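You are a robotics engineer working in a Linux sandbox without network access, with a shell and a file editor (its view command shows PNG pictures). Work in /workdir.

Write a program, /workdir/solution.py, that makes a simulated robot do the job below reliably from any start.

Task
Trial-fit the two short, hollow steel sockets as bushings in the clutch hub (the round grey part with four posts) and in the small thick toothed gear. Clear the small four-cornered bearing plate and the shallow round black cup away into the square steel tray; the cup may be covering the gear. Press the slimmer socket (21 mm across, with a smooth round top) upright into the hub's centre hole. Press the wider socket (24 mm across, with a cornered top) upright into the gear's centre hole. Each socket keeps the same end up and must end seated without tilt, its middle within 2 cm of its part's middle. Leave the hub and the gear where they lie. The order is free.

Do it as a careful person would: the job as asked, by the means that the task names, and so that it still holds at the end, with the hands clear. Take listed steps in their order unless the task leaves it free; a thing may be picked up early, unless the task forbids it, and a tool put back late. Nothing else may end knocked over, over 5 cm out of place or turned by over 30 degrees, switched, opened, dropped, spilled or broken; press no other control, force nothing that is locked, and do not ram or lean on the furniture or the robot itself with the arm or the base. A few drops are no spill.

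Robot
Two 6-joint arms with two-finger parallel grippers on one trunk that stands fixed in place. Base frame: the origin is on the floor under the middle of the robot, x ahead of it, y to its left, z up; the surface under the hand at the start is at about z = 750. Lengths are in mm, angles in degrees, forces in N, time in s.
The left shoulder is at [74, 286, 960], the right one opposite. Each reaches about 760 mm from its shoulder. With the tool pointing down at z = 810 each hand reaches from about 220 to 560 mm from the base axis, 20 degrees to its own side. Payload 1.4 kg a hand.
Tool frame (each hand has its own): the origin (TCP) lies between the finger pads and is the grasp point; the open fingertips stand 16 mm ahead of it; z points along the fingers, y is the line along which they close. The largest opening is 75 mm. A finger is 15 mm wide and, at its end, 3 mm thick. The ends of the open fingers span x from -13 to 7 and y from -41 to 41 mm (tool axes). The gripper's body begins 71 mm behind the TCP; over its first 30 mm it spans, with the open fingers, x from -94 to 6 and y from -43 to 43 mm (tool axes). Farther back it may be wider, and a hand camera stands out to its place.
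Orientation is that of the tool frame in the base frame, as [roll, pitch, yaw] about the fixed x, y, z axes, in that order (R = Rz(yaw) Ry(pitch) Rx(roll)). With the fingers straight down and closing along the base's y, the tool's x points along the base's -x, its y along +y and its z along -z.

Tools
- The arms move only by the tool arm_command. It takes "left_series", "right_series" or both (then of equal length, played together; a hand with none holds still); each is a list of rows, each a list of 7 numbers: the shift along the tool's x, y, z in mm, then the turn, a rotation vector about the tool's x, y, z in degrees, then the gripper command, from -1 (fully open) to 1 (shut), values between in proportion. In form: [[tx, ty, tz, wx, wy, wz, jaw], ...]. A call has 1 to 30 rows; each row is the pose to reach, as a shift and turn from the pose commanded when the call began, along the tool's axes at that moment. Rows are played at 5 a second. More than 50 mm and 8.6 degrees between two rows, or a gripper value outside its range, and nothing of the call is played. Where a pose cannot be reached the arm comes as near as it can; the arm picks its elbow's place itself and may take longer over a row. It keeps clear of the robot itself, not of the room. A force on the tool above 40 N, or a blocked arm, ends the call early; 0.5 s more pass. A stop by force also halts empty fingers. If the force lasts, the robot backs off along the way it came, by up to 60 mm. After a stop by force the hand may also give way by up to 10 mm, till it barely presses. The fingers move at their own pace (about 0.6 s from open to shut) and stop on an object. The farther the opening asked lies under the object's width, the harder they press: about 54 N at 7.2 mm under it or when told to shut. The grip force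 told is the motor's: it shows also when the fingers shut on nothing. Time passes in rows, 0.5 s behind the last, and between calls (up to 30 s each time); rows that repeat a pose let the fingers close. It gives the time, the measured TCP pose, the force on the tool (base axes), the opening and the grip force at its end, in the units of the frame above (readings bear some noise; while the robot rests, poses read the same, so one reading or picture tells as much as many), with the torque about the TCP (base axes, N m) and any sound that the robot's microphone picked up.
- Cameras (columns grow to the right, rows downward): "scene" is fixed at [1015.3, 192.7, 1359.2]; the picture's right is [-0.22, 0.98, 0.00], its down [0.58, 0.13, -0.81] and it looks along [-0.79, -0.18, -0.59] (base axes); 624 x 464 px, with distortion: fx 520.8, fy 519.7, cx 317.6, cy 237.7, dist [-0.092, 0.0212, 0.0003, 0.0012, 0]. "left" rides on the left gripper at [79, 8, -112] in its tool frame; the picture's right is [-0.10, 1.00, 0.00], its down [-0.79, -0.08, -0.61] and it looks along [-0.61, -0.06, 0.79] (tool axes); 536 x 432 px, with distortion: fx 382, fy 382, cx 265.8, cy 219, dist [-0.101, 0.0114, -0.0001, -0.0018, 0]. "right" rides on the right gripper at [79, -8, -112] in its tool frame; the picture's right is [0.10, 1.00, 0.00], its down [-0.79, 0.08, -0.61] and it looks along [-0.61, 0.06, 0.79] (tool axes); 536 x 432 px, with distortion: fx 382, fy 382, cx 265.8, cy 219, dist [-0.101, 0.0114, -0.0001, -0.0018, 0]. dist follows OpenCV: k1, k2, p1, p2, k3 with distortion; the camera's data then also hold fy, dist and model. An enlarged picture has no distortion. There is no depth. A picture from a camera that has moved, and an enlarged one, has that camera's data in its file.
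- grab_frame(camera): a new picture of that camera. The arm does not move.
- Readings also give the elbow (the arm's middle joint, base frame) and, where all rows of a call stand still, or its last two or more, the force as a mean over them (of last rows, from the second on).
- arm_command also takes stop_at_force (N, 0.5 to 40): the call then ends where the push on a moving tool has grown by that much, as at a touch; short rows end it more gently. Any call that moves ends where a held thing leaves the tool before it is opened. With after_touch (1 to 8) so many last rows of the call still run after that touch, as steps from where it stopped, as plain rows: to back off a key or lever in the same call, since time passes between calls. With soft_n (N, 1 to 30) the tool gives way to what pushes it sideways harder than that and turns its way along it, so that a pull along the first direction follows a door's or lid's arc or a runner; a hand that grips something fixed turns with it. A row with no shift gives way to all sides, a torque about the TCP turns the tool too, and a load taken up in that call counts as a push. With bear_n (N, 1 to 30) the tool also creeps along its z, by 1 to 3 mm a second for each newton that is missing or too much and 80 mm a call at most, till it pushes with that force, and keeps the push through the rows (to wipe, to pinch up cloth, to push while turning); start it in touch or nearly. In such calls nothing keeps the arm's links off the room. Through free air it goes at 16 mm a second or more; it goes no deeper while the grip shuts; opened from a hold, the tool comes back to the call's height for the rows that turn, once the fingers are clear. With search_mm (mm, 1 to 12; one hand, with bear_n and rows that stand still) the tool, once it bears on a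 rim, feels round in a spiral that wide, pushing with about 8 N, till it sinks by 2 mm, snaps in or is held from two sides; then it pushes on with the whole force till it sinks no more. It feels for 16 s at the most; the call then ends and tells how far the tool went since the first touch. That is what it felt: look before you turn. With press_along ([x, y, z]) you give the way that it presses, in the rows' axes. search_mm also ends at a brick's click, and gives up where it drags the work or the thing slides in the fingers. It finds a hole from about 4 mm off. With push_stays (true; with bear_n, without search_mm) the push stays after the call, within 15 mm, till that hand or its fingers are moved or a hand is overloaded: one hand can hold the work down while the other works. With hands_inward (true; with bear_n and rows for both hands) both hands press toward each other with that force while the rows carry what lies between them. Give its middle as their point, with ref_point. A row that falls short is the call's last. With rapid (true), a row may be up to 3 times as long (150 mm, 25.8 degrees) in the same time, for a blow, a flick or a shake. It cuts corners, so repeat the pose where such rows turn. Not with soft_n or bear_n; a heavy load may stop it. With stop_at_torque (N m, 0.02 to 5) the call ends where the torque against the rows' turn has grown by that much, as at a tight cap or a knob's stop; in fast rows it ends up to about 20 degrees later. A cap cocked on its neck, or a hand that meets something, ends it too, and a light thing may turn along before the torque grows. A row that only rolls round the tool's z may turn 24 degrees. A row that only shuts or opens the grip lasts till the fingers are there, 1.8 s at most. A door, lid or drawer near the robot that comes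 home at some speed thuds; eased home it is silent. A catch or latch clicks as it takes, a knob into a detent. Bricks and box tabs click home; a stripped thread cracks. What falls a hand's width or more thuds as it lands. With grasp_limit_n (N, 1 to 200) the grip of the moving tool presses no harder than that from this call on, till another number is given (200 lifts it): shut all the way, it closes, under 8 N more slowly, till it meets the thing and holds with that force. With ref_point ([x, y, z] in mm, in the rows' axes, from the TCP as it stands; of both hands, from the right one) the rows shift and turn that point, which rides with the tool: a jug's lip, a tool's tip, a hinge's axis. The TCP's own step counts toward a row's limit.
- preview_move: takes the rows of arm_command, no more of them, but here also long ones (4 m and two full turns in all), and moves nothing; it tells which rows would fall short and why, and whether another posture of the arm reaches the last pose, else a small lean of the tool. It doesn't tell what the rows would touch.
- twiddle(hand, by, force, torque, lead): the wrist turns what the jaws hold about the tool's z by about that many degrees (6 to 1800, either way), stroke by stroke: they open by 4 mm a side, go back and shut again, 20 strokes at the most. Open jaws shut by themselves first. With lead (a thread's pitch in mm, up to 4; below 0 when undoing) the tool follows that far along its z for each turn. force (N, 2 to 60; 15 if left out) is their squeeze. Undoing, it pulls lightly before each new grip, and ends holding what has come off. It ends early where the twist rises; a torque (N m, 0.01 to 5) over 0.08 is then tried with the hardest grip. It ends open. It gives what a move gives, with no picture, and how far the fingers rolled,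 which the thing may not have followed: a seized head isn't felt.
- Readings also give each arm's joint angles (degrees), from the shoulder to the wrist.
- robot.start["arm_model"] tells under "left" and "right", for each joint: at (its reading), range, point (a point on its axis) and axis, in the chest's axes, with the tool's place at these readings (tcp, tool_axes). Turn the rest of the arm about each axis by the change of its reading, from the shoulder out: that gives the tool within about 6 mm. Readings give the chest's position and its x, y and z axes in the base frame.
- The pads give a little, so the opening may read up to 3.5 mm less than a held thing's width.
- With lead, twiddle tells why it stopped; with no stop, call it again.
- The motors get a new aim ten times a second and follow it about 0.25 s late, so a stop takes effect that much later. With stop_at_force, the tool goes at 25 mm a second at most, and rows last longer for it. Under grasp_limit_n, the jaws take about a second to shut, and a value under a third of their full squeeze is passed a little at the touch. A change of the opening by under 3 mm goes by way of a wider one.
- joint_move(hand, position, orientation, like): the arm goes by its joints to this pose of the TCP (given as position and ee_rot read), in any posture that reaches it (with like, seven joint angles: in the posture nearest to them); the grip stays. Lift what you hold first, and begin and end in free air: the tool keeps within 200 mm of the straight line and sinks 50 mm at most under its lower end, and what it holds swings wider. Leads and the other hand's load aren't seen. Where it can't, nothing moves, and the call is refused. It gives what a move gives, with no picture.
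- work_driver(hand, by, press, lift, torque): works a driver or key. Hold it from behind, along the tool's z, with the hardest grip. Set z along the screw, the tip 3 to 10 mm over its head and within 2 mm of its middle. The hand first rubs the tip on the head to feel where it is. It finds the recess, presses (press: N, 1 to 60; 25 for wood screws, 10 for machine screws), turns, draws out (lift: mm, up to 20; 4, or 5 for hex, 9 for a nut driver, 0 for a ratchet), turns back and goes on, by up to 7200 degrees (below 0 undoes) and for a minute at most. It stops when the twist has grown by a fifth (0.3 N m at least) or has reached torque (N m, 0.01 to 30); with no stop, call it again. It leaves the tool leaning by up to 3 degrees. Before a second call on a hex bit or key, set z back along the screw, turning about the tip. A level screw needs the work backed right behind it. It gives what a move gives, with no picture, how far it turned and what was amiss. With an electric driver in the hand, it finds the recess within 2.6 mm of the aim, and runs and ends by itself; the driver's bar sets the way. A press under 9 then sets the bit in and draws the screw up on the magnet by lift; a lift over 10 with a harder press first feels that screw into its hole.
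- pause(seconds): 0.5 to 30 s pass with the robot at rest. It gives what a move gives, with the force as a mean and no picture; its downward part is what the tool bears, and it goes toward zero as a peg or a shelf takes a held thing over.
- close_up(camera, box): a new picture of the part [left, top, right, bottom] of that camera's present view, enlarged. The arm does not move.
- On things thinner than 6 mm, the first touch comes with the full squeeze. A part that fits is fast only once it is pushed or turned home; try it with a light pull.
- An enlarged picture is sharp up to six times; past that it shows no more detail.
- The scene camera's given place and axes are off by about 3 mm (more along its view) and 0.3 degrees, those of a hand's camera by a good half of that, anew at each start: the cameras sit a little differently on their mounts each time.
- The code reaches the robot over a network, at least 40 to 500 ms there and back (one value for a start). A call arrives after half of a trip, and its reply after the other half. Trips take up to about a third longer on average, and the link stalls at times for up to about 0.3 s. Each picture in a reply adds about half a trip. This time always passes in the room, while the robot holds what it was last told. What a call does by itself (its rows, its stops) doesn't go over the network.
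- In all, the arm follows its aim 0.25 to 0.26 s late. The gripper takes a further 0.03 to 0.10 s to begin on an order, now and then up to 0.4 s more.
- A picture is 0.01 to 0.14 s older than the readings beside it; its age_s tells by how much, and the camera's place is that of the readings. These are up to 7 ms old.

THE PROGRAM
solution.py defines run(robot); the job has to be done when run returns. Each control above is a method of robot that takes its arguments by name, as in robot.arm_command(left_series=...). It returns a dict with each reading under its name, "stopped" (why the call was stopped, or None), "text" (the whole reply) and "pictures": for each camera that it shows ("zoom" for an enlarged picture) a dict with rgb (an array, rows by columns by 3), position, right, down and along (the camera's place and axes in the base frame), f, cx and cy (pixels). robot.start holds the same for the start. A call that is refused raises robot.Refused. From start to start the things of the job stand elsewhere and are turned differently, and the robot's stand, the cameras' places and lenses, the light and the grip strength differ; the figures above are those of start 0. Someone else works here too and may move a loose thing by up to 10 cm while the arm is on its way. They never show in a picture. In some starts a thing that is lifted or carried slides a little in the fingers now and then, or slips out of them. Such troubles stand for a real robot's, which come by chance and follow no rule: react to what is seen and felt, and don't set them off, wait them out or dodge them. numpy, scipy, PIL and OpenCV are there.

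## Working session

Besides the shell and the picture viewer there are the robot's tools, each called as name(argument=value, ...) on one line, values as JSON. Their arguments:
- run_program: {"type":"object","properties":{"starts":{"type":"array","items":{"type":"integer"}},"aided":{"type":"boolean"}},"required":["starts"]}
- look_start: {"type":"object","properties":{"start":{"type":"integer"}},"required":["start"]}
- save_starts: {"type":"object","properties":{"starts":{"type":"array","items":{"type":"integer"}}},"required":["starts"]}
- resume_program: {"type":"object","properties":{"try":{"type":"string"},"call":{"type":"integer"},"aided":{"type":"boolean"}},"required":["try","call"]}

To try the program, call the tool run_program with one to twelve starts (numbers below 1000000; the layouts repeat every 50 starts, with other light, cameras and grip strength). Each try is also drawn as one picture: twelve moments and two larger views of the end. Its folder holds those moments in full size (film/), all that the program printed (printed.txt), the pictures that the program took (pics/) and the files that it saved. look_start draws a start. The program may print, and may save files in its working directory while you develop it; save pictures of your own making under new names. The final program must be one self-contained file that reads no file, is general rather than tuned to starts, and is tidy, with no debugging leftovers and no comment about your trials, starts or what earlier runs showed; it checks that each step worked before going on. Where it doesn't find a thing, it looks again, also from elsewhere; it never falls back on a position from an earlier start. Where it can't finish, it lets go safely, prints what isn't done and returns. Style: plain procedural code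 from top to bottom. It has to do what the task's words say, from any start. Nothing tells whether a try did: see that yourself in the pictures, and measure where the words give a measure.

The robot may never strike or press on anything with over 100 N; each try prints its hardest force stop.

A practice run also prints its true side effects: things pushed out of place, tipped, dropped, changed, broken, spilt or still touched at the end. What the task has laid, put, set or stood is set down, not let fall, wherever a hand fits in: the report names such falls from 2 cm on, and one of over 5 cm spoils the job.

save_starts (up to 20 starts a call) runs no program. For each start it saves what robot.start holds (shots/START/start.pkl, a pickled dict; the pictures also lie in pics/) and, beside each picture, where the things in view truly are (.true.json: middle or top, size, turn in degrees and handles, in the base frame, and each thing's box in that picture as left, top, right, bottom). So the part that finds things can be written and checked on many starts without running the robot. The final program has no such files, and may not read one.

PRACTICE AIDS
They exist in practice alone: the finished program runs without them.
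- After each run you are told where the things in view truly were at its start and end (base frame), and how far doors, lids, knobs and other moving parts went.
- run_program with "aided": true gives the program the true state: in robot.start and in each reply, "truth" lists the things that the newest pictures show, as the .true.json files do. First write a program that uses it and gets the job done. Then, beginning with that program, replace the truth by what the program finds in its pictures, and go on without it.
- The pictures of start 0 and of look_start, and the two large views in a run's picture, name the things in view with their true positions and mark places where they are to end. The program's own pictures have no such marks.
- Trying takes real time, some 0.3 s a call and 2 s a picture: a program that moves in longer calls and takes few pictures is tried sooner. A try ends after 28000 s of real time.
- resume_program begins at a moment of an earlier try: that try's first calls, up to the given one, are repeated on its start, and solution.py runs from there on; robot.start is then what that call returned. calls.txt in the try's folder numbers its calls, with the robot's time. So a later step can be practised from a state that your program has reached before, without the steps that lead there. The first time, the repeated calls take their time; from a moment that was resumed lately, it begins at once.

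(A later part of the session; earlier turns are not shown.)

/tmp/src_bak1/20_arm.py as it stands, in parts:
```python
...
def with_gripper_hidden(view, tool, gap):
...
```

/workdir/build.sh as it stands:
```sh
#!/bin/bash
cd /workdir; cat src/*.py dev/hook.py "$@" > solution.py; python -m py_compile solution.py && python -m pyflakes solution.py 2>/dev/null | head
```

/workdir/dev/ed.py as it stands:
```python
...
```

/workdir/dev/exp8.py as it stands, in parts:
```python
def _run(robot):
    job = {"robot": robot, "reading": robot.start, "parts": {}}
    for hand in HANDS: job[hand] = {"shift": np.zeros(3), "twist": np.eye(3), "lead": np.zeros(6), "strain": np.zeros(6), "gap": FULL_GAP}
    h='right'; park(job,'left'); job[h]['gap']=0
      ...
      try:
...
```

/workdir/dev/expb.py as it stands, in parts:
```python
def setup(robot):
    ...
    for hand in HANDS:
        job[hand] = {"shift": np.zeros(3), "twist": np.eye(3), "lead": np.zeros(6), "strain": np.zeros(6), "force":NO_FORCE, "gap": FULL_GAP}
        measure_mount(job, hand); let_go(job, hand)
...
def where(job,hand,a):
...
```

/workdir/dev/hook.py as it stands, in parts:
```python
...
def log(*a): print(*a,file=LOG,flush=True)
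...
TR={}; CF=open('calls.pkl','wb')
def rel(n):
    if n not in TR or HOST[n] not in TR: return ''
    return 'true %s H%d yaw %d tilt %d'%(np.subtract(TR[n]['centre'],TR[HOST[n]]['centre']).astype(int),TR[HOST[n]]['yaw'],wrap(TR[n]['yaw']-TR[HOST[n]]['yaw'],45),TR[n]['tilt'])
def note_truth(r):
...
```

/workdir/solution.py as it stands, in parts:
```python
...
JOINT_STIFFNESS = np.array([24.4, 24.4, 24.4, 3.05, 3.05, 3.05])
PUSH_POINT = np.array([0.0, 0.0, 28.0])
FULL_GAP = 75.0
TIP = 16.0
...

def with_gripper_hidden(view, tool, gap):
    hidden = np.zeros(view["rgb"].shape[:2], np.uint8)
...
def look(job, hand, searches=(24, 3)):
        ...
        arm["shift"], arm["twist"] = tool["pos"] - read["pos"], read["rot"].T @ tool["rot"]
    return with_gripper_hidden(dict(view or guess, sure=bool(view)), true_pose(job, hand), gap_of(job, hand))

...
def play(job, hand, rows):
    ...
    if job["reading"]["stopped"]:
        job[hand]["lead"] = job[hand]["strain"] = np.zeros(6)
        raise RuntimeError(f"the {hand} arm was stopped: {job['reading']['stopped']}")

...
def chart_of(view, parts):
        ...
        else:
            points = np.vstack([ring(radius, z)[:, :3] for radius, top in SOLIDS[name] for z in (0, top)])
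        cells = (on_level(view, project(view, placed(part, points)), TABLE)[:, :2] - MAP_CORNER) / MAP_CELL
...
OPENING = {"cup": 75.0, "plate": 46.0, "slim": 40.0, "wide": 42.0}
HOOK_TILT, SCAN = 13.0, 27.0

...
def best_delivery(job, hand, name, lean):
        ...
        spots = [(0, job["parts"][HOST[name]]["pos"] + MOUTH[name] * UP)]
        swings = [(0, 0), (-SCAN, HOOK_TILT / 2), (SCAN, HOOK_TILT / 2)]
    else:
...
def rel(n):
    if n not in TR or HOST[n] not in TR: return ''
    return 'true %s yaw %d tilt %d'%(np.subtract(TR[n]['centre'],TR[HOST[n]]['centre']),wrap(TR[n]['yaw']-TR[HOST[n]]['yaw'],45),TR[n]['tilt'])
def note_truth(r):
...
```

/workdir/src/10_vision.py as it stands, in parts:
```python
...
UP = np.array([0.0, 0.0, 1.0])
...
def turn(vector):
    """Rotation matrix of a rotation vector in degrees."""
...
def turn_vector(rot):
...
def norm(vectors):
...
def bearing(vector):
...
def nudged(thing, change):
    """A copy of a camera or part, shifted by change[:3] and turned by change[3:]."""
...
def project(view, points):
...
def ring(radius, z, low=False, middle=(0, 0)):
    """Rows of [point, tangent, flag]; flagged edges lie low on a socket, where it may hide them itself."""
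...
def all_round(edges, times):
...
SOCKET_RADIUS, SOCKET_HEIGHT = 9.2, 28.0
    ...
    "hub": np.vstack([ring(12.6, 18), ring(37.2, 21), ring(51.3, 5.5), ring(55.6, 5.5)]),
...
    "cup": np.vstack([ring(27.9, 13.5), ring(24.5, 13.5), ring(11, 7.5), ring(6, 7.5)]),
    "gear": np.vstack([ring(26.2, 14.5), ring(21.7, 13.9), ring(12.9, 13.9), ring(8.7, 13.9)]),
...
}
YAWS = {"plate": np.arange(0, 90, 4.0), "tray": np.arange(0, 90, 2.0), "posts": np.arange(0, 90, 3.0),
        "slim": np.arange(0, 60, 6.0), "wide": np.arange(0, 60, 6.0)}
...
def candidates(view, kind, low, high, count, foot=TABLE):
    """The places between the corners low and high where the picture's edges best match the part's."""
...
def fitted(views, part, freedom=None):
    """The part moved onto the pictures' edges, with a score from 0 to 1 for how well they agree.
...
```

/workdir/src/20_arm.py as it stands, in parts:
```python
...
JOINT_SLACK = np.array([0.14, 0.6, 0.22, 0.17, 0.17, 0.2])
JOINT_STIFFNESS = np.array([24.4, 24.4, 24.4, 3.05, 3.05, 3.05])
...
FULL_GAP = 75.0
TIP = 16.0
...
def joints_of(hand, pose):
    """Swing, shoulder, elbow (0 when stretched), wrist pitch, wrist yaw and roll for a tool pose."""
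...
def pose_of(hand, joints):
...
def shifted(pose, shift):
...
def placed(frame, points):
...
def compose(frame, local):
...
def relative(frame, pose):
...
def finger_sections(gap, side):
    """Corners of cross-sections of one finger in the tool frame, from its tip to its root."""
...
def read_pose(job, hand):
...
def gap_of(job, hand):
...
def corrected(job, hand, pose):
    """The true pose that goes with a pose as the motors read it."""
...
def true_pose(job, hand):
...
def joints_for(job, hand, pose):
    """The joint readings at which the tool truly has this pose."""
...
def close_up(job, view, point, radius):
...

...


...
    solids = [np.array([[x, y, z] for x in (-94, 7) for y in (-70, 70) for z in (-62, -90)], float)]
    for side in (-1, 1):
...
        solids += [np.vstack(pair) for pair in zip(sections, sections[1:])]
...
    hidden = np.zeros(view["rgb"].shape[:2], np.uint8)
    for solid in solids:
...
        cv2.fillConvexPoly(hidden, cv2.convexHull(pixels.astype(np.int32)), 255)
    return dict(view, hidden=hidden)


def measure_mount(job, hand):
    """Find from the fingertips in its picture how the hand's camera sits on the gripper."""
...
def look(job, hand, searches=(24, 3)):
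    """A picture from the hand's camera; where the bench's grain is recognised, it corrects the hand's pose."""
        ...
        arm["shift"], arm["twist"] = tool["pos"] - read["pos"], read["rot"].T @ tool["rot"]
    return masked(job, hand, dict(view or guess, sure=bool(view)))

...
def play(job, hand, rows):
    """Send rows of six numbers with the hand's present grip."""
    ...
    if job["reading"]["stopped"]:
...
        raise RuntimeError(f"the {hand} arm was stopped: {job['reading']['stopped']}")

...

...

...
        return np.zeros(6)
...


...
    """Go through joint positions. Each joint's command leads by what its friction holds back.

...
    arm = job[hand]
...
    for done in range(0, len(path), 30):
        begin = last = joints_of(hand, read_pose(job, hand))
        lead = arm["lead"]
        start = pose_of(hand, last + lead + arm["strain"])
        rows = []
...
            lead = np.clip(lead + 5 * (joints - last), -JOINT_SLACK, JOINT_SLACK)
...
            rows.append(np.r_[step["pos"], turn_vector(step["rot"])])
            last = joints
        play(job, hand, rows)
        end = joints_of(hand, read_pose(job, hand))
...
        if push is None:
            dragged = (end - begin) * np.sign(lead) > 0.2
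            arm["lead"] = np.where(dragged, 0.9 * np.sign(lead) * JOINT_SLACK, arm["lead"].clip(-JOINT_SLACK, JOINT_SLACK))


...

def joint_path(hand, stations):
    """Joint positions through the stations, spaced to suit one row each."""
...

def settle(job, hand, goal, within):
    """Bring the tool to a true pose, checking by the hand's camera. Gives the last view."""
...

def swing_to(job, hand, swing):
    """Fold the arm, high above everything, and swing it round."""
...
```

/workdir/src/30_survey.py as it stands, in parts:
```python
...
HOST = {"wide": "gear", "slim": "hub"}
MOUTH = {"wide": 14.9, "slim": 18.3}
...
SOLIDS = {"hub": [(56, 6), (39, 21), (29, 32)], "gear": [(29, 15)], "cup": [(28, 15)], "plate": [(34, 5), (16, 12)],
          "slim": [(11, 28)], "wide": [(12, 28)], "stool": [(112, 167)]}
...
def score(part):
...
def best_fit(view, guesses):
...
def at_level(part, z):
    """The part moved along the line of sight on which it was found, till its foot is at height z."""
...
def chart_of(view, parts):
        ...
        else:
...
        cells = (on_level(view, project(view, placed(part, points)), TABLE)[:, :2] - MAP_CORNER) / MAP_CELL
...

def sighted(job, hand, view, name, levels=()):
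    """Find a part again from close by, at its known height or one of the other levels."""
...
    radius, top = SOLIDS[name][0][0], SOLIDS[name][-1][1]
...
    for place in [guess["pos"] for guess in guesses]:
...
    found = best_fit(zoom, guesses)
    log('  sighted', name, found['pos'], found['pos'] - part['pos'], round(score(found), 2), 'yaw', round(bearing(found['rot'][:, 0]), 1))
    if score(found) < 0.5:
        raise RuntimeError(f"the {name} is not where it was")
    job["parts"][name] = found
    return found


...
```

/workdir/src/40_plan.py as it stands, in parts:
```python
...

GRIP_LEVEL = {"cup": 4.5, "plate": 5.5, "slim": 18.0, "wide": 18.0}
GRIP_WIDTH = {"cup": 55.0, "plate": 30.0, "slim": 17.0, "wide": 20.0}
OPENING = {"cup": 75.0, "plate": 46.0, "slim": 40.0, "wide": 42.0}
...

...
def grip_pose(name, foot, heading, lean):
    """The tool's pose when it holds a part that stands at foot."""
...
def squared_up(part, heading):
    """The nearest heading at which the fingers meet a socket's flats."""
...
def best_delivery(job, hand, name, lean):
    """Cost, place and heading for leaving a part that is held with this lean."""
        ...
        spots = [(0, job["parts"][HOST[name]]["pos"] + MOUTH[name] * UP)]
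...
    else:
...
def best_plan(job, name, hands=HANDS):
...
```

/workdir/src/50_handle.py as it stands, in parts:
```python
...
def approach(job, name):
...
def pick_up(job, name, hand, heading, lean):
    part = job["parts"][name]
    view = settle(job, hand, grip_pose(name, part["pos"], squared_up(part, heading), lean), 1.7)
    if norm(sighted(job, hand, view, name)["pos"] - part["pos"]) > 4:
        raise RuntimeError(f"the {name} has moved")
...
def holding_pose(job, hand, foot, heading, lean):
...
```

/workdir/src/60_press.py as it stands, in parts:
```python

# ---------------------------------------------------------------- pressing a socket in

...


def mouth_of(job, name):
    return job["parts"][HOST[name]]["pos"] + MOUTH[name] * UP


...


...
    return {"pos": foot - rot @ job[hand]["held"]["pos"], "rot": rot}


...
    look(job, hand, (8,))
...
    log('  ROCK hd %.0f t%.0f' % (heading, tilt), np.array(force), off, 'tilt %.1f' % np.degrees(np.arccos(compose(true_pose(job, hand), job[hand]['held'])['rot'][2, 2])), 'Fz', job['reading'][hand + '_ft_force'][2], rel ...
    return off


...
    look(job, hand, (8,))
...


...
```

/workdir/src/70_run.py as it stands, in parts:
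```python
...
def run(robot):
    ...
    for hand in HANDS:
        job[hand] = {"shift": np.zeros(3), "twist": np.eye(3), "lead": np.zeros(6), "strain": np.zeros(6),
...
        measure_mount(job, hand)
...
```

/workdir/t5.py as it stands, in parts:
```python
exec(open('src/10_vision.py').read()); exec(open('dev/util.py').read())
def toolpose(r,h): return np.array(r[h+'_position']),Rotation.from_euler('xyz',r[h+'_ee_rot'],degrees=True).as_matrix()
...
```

View /workdir/v/a.png

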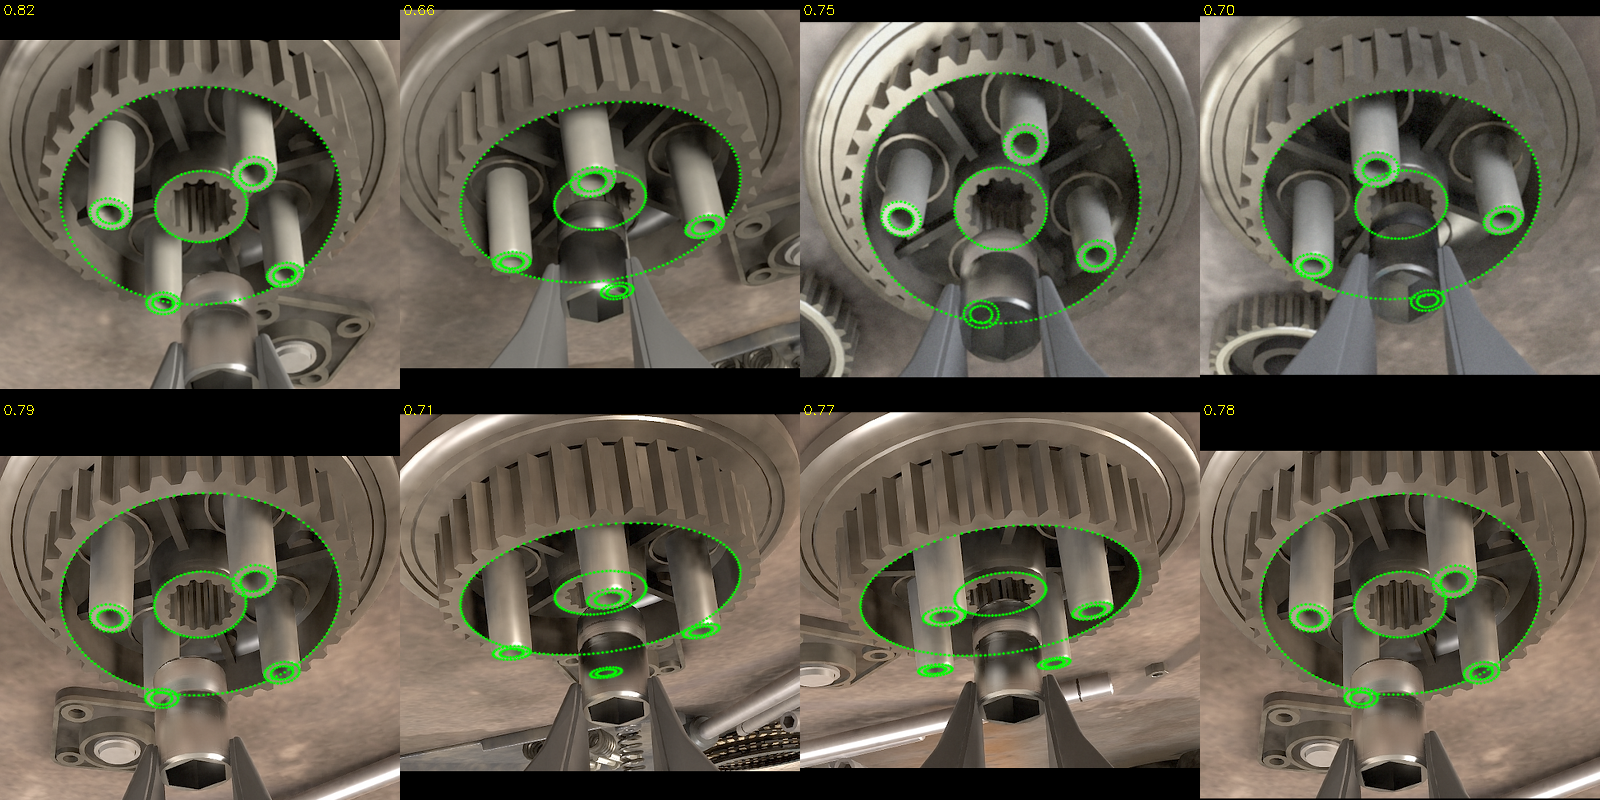

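```bash
cd /workdir && cp -r src /tmp/src_bak1 && python - <<'E'
import re
def sub(f,a,b):
    s=open(f).read(); assert s.count(a)==1,(f,a,s.count(a)); open(f,'w').write(s.replace(a,b))
def between(f,a,b,new):
    s=open(f).read(); i=s.index(a); j=s.index(b,i) if b else len(s); open(f,'w').write(s[:i]+new+s[j:])
open('dev/ed.py','w').write('''def sub(f,a,b):
    f='/workdir/'+f; s=open(f).read(); assert s.count(a)==1,(f,a,s.count(a)); open(f,'w').write(s.replace(a,b))
def between(f,a,b,new):
    f='/workdir/'+f; s=open(f).read(); i=s.index(a); j=s.index(b,i) if b else len(s); open(f,'w').write(s[:i]+new+s[j:])
''')
sub('src/10_vision.py','''    "cup": np.vstack([ring(27.9''','''    "posts": np.vstack([ring(12.5, 18), ring(37.2, 20.8),
                        all_round(np.vstack([ring(r, 31.8, middle=(25.6, 0)) for r in (3.1, 4.9)]), 4)]),
    "cup": np.vstack([ring(27.9''')
sub('src/10_vision.py','''"tray": np.arange(0, 90, 2.0),''','''"tray": np.arange(0, 90, 2.0), "posts": np.arange(0, 90, 3.0),''')
between('src/20_arm.py','def with_gripper_hidden','def measure_mount','''def hull(name):
    return np.vstack([ring(radius, z)[::3, :3] for radius, top in SOLIDS[name] for z in (0, top)])


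def masked(job, hand, view, with_load=True):
    """The view with a mask over the gripper and what it holds."""
    solids = [np.array([[x, y, z] for x in (-94, 7) for y in (-70, 70) for z in (-62, -90)], float)]
    for side in (-1, 1):
        sections = finger_sections(gap_of(job, hand) - 1, side)
        solids += [np.vstack(pair) for pair in zip(sections, sections[1:])]
    if with_load and "held" in job[hand]:
        solids.append(placed(job[hand]["held"], hull(job[hand]["held"]["kind"])))
    hidden = np.zeros(view["rgb"].shape[:2], np.uint8)
    for solid in solids:
        pixels = project(view, placed(true_pose(job, hand), solid))
        cv2.fillConvexPoly(hidden, cv2.convexHull(pixels.astype(np.int32)), 255)
    return dict(view, hidden=hidden)


''')
sub('src/20_arm.py','''with_gripper_hidden(dict(view or guess, sure=bool(view)), true_pose(job, hand), gap_of(job, hand))''','''masked(job, hand, dict(view or guess, sure=bool(view)))''')
sub('src/20_arm.py','''PUSH_POINT = np.array([0.0, 0.0, 28.0])
''','''LONGEST_LEAD = 135.0
NO_FORCE = np.zeros(3)
''')
sub('src/20_arm.py','''        job[hand]["lead"] = job[hand]["strain"] = np.zeros(6)
''','''        job[hand].update(lead=np.zeros(6), strain=np.zeros(6), force=NO_FORCE)
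''')
between('src/20_arm.py','def strain(','def joint_path','''def strain(job, hand, joints, force):
    """How far each joint's command has to lie beyond the joint for the held part's foot to give this force.

    The soft arm counts as blocked when its command runs too far ahead, which caps the force."""
    if not force.any():
        return np.zeros(6)
    point = job[hand]["held"]["pos"] if "held" in job[hand] else TIP * UP
    true = joints_of(hand, corrected(job, hand, pose_of(hand, joints)))
    places = np.array([placed(pose_of(hand, true + change), point) for change in np.vstack([np.eye(6), -np.eye(6)])])
    beyond = (places[:6] - places[6:]) / 2 @ force / JOINT_STIFFNESS
    lead = norm(pose_of(hand, joints + beyond)["pos"] - pose_of(hand, joints)["pos"])
    return beyond * min(1, LONGEST_LEAD / lead)


def follow(job, hand, path, push=None, ramp=None):
    """Go through joint positions. Each joint's command leads by what its friction holds back.

    In a move that is meant to touch, the force grows to push within the first ramp rows."""
    arm = job[hand]
    shares = (np.arange(1, len(path) + 1) / (ramp or len(path))).clip(0, 1)
    forces = arm["force"] + np.outer(shares, (NO_FORCE if push is None else push) - arm["force"])
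    for done in range(0, len(path), 30):
        begin = last = joints_of(hand, read_pose(job, hand))
        lead = arm["lead"]
        start = pose_of(hand, last + lead + arm["strain"])
        rows = []
        for joints, force in zip(path[done:done + 30], forces[done:]):
            lead = np.clip(lead + 5 * (joints - last), -JOINT_SLACK, JOINT_SLACK)
            beyond = strain(job, hand, joints, force)
            step = relative(start, pose_of(hand, joints + lead + beyond))
            rows.append(np.r_[step["pos"], turn_vector(step["rot"])])
            last = joints
        play(job, hand, rows)
        end = joints_of(hand, read_pose(job, hand))
        arm.update(lead=last + lead - end, strain=beyond, force=force)
        if push is None:
            dragged = (end - begin) * np.sign(lead) > 0.2
            arm["lead"] = np.where(dragged, 0.9 * np.sign(lead) * JOINT_SLACK, arm["lead"].clip(-JOINT_SLACK, JOINT_SLACK))


def straight(job, hand, goal, step=8.0, push=None, then=()):
    """Move the tool along a straight line to a true pose, easing in, and then through further poses."""
    start = true_pose(job, hand)
    change = np.r_[goal["pos"] - start["pos"], turn_vector(goal["rot"] @ start["rot"].T)]
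    loading = strain(job, hand, joints_for(job, hand, goal), NO_FORCE if push is None else push) - job[hand]["strain"]
    count = int(max(norm(change[:3]) / step, norm(change[3:]) / 4) + norm(loading) / 2)
    speeds = np.r_[np.ones(count + 1), 0.62, 0.45, 0.3, 0.12]
    poses = [nudged(start, change * share) for share in speeds.cumsum() / speeds.sum()]
    follow(job, hand, [joints_for(job, hand, pose) for pose in [*poses, *then]], push, len(poses))


''')
between('src/30_survey.py','def sighted',None,'''def sighted(job, hand, view, name, levels=()):
    """Find a part again from close by, at its known height or one of the other levels."""
    part, kind = job["parts"][name], "posts" if name == "hub" else name
    radius, top = SOLIDS[name][0][0], SOLIDS[name][-1][1]
    zoom = masked(job, hand, close_up(job, view, part["pos"] + top / 2 * UP, min(radius + 16, 48)))
    guesses = [dict(guess, kind=kind) for guess in [part] + [at_level(part, z) for z in levels]]
    for place in [guess["pos"] for guess in guesses]:
        guesses += candidates(zoom, kind, place - 10, place + 10, 3, place[2])
    found = best_fit(zoom, guesses)
    log('  sighted', name, found['pos'], found['pos'] - part['pos'], round(score(found), 2), 'yaw', round(bearing(found['rot'][:, 0]), 1))
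    if score(found) < 0.5:
        raise RuntimeError(f"the {name} is not where it was")
    job["parts"][name] = found
    return found


def sight_load(job, hand, view):
    """Find how the held socket sits between the fingers, where it may have slid or tilted."""
    tool, held = true_pose(job, hand), job[hand]["held"]
    zoom = close_up(job, view, placed(tool, placed(held, SOCKET_HEIGHT / 2 * UP)), 24)
    zoom = relative(tool, masked(job, hand, zoom, with_load=False))
    fits = [fitted([zoom], nudged(held, np.array([x, 0, 0, 0, 0, 0])), [2, 1, 2, 2, 4, 2]) for x in (0, -2, 2)]
    found = fitted([zoom], max(fits, key=score), [2, 1, 2, 2, 4, 2])
    log('  load', found['pos'] - held['pos'], turn_vector(found['rot'] @ held['rot'].T), round(score(found), 2))
''')
sub('src/30_survey.py','''points = np.vstack([ring(radius, z)[:, :3] for radius, top in SOLIDS[name] for z in (0, top)])''','points = hull(name)')
sub('src/40_plan.py','HOOK_TILT, SCAN = 13.0, 27.0','HOOK_TILT, SCAN = 6.0, 26.0')
sub('src/40_plan.py','swings = [(0, 0), (-SCAN, HOOK_TILT / 2), (SCAN, HOOK_TILT / 2)]','swings = [(0, 0), (-SCAN, -HOOK_TILT), (SCAN, -HOOK_TILT)]')
sub('src/70_run.py','"strain": np.zeros(6), "gap": FULL_GAP}','"strain": np.zeros(6),\n                     "force": NO_FORCE, "gap": FULL_GAP}')
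sub('dev/expb.py','"strain": np.zeros(6), "gap"','"strain": np.zeros(6), "force":NO_FORCE, "gap"')
open('src/60_press.py','w').write('''

# ---------------------------------------------------------------- pressing a socket in

ENTRY_FORCE = {"wide": 15.0, "slim": 19.0}
SEAT_FORCE = {"wide": 20.0, "slim": 30.0}
TWIST_STEP = 4.0


def mouth_of(job, name):
    return job["parts"][HOST[name]]["pos"] + MOUTH[name] * UP


def foot_of(job, hand):
    return placed(true_pose(job, hand), job[hand]["held"]["pos"])


def tilted_pose(job, hand, foot, heading, lean, tilt):
    """The tool's pose with the held socket at foot, tilted so that its far edge is low."""
    rot = turn(turn([0, 0, heading]) @ [0, tilt, 0]) @ holding_pose(job, hand, foot, heading, lean)["rot"]
    return {"pos": foot - rot @ job[hand]["held"]["pos"], "rot": rot}


def rock(job, hand, heading, lean, tilt, force, swings):
    """Bear on the socket where it is, twisting it to and fro. Gives its foot's place from the hole's mouth."""
    foot, frame = foot_of(job, hand), turn([0, 0, heading])
    poses = [tilted_pose(job, hand, foot, heading + twist, lean, tilt) for twist in [0] + [3, 4, 0, -3, -4, 0] * swings]
    straight(job, hand, poses[0], push=frame @ force, then=poses[1:])
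    look(job, hand, (8,))
    off = (foot_of(job, hand) - mouth_of(job, job[hand]["held"]["kind"])) @ frame
    log('  ROCK hd %.0f t%.0f' % (heading, tilt), np.array(force), off, 'tilt %.1f' % np.degrees(np.arccos(compose(true_pose(job, hand), job[hand]['held'])['rot'][2, 2])), 'Fz', job['reading'][hand + '_ft_force'][2], rel(job[hand]['held']['kind']))
    return off


def land(job, hand, name, heading, lean):
    """Set the tilted socket down just short of its hole, so that its low edge dips into it."""
    pose = tilted_pose(job, hand, mouth_of(job, name) + turn([0, 0, heading]) @ [-3, 0, 0], heading, lean, HOOK_TILT)
    settle(job, hand, shifted(pose, 4 * UP), 1.3)
    straight(job, hand, shifted(pose, -2 * UP), 2, push=NO_FORCE)
    look(job, hand, (8,))
    log('  LAND', (foot_of(job, hand) - mouth_of(job, name)) @ turn([0, 0, heading]))


def twist_in(job, hand, name, headings, lean):
    """Press the low edge against the hole's wall and turn on through the headings till the socket sinks."""
    force, heights, off = ENTRY_FORCE[name], [], np.zeros(3)
    for heading in headings:
        off = rock(job, hand, heading, lean, HOOK_TILT, force * np.array([0.1, np.clip(-0.03 * off[1], -0.06, 0.06), -1]), 1)
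        heights.append(off[2])
        if off[2] < -3 or off[2] < max(heights[-3:]) - 1.2:
            return heading, True
        if norm(off[:2]) > 6:
            break
    return heading, False


def push_home(job, hand, name, heading, lean):
    """Stand the socket upright and press it down till it sinks no more. Gives its depth."""
    depths = [-rock(job, hand, heading, lean, HOOK_TILT / 2, ENTRY_FORCE[name] * np.array([0.1, 0, -1]), 1)[2]]
    while len(depths) < 3 or len(depths) < 20 and depths[-1] > depths[-3] + 0.3:
        depths.append(-rock(job, hand, heading, lean, 0, SEAT_FORCE[name] * np.array([0.1, 0, -1]), 2)[2])
    return depths[-1]


def press_in(job, name):
    plan = approach(job, name)
    if not plan:
        raise RuntimeError(f"no hand reaches both the {name} socket and the {HOST[name]}")
    hand, _, lean = plan
    pick_up(job, name, *plan)
    _, spot, middle = best_delivery(job, hand, name, lean)
    if spot is None:
        raise RuntimeError(f"the {HOST[name]} is out of reach")
    view = carry(job, hand, holding_pose(job, hand, spot, middle, lean))
    heading, way = middle - SCAN, 1
    for _ in range(6):
        sight_load(job, hand, view)
        sighted(job, hand, view, HOST[name])
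        land(job, hand, name, heading, lean)
        heading, sunk = twist_in(job, hand, name, np.arange(heading, middle + way * (SCAN + 1), way * TWIST_STEP), lean)
        if sunk and push_home(job, hand, name, heading, lean) > 4:
            sight_load(job, hand, look(job, hand, (8,)))
            return release(job, hand, 7)
        if way * (heading - middle) > SCAN - TWIST_STEP:
            way = -way
        straight(job, hand, true_pose(job, hand), push=NO_FORCE)
        view = settle(job, hand, shifted(true_pose(job, hand), 10 * UP), 3)
    raise RuntimeError(f"the {name} socket did not go in")
''')
sub('dev/hook.py',"""'true %s yaw %d tilt %d'%(np.subtract(TR[n]['centre'],TR[HOST[n]]['centre']),""","""'true %s H%d yaw %d tilt %d'%(np.subtract(TR[n]['centre'],TR[HOST[n]]['centre']).astype(int),TR[HOST[n]]['yaw'],""")
E
cat dev/plan_test.py
```

```text
exec(open('/workdir/dev/base.py').read())
def layout(s):
    T={}
    for c in ['scene','left','right']: T.update(truth(json.load(open(f'shots/{s}/pics/000_{c}.true.json'))['things']))
    job={'parts':{n:dict(kind=n,pos=np.r_[t['centre'][:2],t['foot_top_z'][0]],rot=turn([0,0,t['yaw']+45*(n=='plate')])) for n,t in T.items()}}
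    for h in HANDS: job[h]={'shift':np.zeros(3),'twist':np.eye(3)}
    return job
if __name__=='__main__':
  for s in range(40):
    job=layout(s); out='%2d'%s; t=time.time()
    for n in('cup','plate','wide','slim'):
        c,p=best_plan(job,n)
        if p:
            h,hd,l=p; q=joints_of(h,grip_pose(n,job['parts'][n]['pos'],hd,l)); c2,spot,h2=best_delivery(job,h,n,l); q2=joints_of(h,grip_pose(n,spot,h2,l))
            out+=' | %s %s l%2d a%3d e%3d/%3d c%.1f'%(n,h[0],l,hd-bearing(job['parts'][n]['pos']-BASE[h]),q[2],q2[2],c); job['parts'][n]['pos']=spot-14*UP*(n in SOCKETS)
        else: out+=' | %s NONE L%.0f R%.0f          '%(n,*[norm((job['parts'][n]['pos']-BASE[h])[:2]) for h in HANDS])
    print(out,'%.0fs'%(time.time()-t))
```

```bash
cd /workdir && python - <<'E'
exec(open('dev/ed.py').read())
between('src/20_arm.py','def settle','def swing_to','''def arrived(job, hand, goal, within):
    miss = relative(goal, true_pose(job, hand))
    return norm((goal["rot"] @ miss["pos"]) * [1, 1, 0.7]) < within and norm(turn_vector(miss["rot"])) < 1.5 * within


def settle(job, hand, goal, within):
    """Bring the tool to a true pose, checking by the hand's camera. Gives the last view."""
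    for _ in range(5):
        for _ in range(3):
            straight(job, hand, goal)
            if arrived(job, hand, goal, within):
                break
        view = look(job, hand, (8,))
        if arrived(job, hand, goal, within):
            break
    return view


''')
sub('src/50_handle.py','''    view = settle(job, hand, grip_pose(name, part["pos"], squared_up(part, heading), lean), 1.7)
''','''    pose = grip_pose(name, part["pos"], squared_up(part, heading), lean)
    view = settle(job, hand, pose, 1.5)
    if not arrived(job, hand, pose, 2.3):
        raise RuntimeError(f"the fingers did not get round the {name}")
''')
sub('src/40_plan.py','"cup": 4.5','"cup": 5.5')
sub('dev/plan_test.py','c,p=best_plan(job,n)','p=best_plan(job,n)')
sub('dev/plan_test.py',"q[2],q2[2],c)","q[2],q2[2],c2)")
E
python dev/plan_test.py
cat > dev/exp9.py <<'E'
MOST_TRIES=2
ORDER=('slim','cup','wide')
E
./build.sh dev/aided.py dev/exp9.py
```

```text
 0 | cup r l18 a  0 e101/ 40 c0.4 | plate r l33 a  0 e 40/ 45 c0.4 | wide r l 9 a 27 e123/ 88 c0.0 | slim l l18 a 16 e 87/ 57 c0.0 1s
 1 | cup l l21 a  0 e 47/104 c0.4 | plate l l39 a  0 e 35/129 c0.9 | wide r l12 a 25 e 99/ 61 c0.0 | slim l l30 a  6 e 99/ 61 c0.0 1s
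 2 | cup l l 9 a  0 e 55/121 c0.3 | plate l l24 a  0 e 73/121 c0.3 | wide l l18 a 13 e 43/ 71 c0.0 | slim l l 6 a -5 e125/ 86 c0.0 1s
 3 | cup l l36 a  0 e 43/111 c0.4 | plate l l48 a  0 e 26/129 c0.9 | wide r l15 a-24 e100/ 57 c0.0 | slim r l27 a -1 e 87/ 57 c0.0 1s
 4 | cup r l27 a  0 e 99/ 39 c0.7 | plate r l45 a  0 e 41/ 47 c0.7 | wide r l12 a -6 e120/ 77 c0.0 | slim r l36 a 20 e 89/ 60 c0.0 1s
 5 | cup r l 0 a  0 e128/ 51 c0.4 | plate r l18 a  0 e 89/ 51 c0.3 | wide r l 0 a -8 e121/127 c0.1 | slim r l12 a -4 e107/ 98 c0.0 0s
 6 | cup r l21 a  0 e 91/ 46 c0.3 | plate l l36 a  0 e 34/109 c0.2 | wide r l12 a  8 e102/ 77 c0.0 | slim r l21 a 21 e 91/ 59 c0.0 1s
 7 | cup l l21 a  0 e 47/ 97 c0.3 | plate l l30 a  0 e 42/ 85 c0.2 | wide r l15 a -7 e 49/ 66 c0.0 | slim l l27 a -2 e129/ 55 c0.1 1s
 8 | cup l l36 a  0 e 43/ 98 c0.4 | plate NONE L699 R715           | wide r l15 a-18 e 87/ 57 c0.0 | slim l l39 a 25 e 89/ 58 c0.1 0s
 9 | cup l l21 a  0 e 47/ 97 c0.3 | plate l l39 a  0 e 35/ 97 c0.6 | wide r l12 a-22 e 76/ 61 c0.0 | slim l l21 a  4 e123/ 59 c0.0 1s
10 | cup r l24 a  0 e108/ 41 c0.4 | plate r l36 a  0 e 47/ 39 c0.6 | wide r l12 a  1 e 98/ 92 c0.0 | slim r l24 a 21 e120/ 56 c0.0 1s
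11 | cup l l21 a  0 e 47/100 c0.4 | plate l l39 a  0 e 35/126 c0.7 | wide r l12 a-14 e 53/ 61 c0.0 | slim l l12 a -3 e 46/ 76 c0.0 1s
12 | cup l l18 a  0 e 55/122 c0.5 | plate r l30 a  0 e 43/ 37 c0.6 | wide r l 3 a  7 e123/ 87 c0.0 | slim r l12 a -2 e 88/ 60 c0.0 1s
13 | cup l l36 a  0 e 43/112 c0.3 | plate r l45 a 11 e 38/ 51 c0.4 | wide r l12 a  5 e 96/ 77 c0.0 | slim r l30 a-17 e 39/ 67 c0.0 1s
14 | cup r l15 a  0 e 97/ 44 c0.4 | plate r l33 a  0 e 40/ 44 c0.2 | wide r l12 a -9 e108/ 92 c0.0 | slim r l24 a -2 e102/ 56 c0.0 1s
15 | cup r l24 a  0 e108/ 45 c0.5 | plate r l36 a  0 e 47/ 40 c0.6 | wide r l12 a-17 e108/ 92 c0.0 | slim r l24 a -1 e 92/ 56 c0.0 1s
16 | cup l l21 a  0 e 46/112 c0.3 | plate r l39 a  0 e 40/ 47 c0.4 | wide r l12 a  2 e116/ 86 c0.0 | slim l l12 a-15 e 85/ 83 c0.0 1s
17 | cup l l21 a  0 e 46/111 c0.3 | plate l l33 a  0 e 36/138 c1.2 | wide r l12 a-21 e 97/ 86 c0.0 | slim l l24 a-22 e110/ 58 c0.0 1s
18 | cup l l21 a  0 e 47/110 c0.3 | plate l l39 a  0 e 35/137 c1.5 | wide r l12 a  0 e 89/ 61 c0.0 | slim l l21 a -6 e 80/ 56 c0.0 1s
19 | cup l l21 a  0 e 47/ 95 c0.3 | plate l l21 a  0 e 43/114 c0.2 | wide r l12 a 25 e 72/ 61 c0.0 | slim l l30 a 24 e106/ 61 c0.0 1s
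20 | cup l l36 a  0 e 43/114 c0.4 | plate r l42 a  0 e 33/ 44 c0.6 | wide r l12 a-22 e 52/ 77 c0.0 | slim r l21 a 16 e107/ 60 c0.0 1s
21 | cup r l30 a  0 e103/ 42 c0.6 | plate r l45 a  0 e 41/ 38 c0.8 | wide r l12 a -6 e104/ 77 c0.0 | slim r l36 a 18 e103/ 60 c0.0 1s
22 | cup l l12 a  0 e 44/ 99 c0.3 | plate l l30 a  0 e 42/100 c0.2 | wide r l 6 a-23 e125/ 67 c0.0 | slim l l 9 a-18 e123/ 65 c0.0 1s
23 | cup l l27 a  0 e 42/104 c0.4 | plate l l45 a-12 e 35/127 c1.2 | wide r l12 a 11 e117/ 70 c0.0 | slim l l33 a -3 e 96/ 57 c0.1 1s
24 | cup r l27 a  0 e112/ 44 c0.3 | plate r l42 a  0 e 58/ 38 c0.6 | wide r l12 a -1 e107/ 92 c0.0 | slim r l24 a-22 e101/ 56 c0.0 1s
25 | cup l l36 a  0 e 43/111 c0.4 | plate NONE L699 R715           | wide r l15 a 24 e 64/ 57 c0.0 | slim l l21 a  0 e106/ 60 c0.0 1s
26 | cup l l18 a  0 e 55/116 c0.4 | plate l l24 a  0 e 40/130 c0.7 | wide r l12 a 17 e111/ 98 c0.0 | slim l l15 a  5 e 71/ 59 c0.0 1s
27 | cup r l24 a  0 e 95/ 47 c0.3 | plate r l45 a  0 e 41/ 54 c0.6 | wide r l15 a 27 e113/ 82 c0.0 | slim l l39 a-28 e 88/ 56 c0.2 1s
28 | cup l l27 a  0 e 42/109 c0.4 | plate l l45 a-12 e 35/130 c1.3 | wide r l12 a  0 e 88/ 70 c0.0 | slim l l33 a-10 e105/ 57 c0.1 1s
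29 | cup l l36 a  0 e 43/115 c0.4 | plate r l45 a  0 e 41/ 51 c1.2 | wide r l12 a  9 e104/ 77 c0.0 | slim r l36 a 21 e110/ 60 c0.0 1s
30 | cup l l27 a  0 e 42/110 c0.3 | plate l l45 a-12 e 35/134 c1.4 | wide r l12 a-26 e 87/ 70 c0.0 | slim l l33 a-25 e 70/ 57 c0.1 1s
31 | cup l l21 a  0 e 46/115 c0.3 | plate r l39 a  0 e 35/ 65 c0.5 | wide r l 3 a 18 e124/ 72 c0.0 | slim l l15 a 13 e107/ 63 c0.0 1s
32 | cup l l21 a  0 e 46/100 c0.3 | plate l l33 a  0 e 36/127 c0.4 | wide r l12 a 15 e 57/ 86 c0.0 | slim l l24 a  7 e129/ 58 c0.0 1s
33 | cup l l12 a  0 e 44/113 c0.3 | plate l l30 a  0 e 42/115 c0.2 | wide r l12 a  1 e 77/ 77 c0.0 | slim l l15 a 26 e 87/ 63 c0.0 1s
34 | cup l l36 a  0 e 43/113 c0.4 | plate r l45 a 11 e 38/ 42 c0.5 | wide r l12 a -7 e 97/ 77 c0.0 | slim r l15 a-20 e 90/ 60 c0.0 1s
35 | cup l l21 a  0 e 47/101 c0.3 | plate l l39 a  0 e 35/134 c1.0 | wide r l12 a-22 e 78/ 61 c0.0 | slim l l12 a-14 e105/ 67 c0.0 1s
36 | cup r l27 a  0 e 99/ 43 c0.6 | plate r l45 a  0 e 41/ 46 c0.9 | wide r l12 a  3 e 92/ 77 c0.0 | slim r l15 a -4 e 97/ 62 c0.0 1s
37 | cup l l27 a  0 e 38/114 c0.3 | plate r l33 a  0 e 40/ 43 c0.4 | wide r l 9 a 22 e124/ 88 c0.0 | slim l l15 a 23 e 98/ 55 c0.0 1s
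38 | cup l l36 a  0 e 43/103 c0.4 | plate r l42 a  0 e 33/ 67 c0.8 | wide r l12 a 18 e 93/ 77 c0.0 | slim r l36 a -1 e105/ 60 c0.0 1s
39 | cup l l36 a  0 e 43/101 c0.3 | plate NONE L699 R715           | wide r l15 a 19 e 67/ 57 c0.0 | slim l l18 a 11 e 49/ 56 c0.0 0s
```

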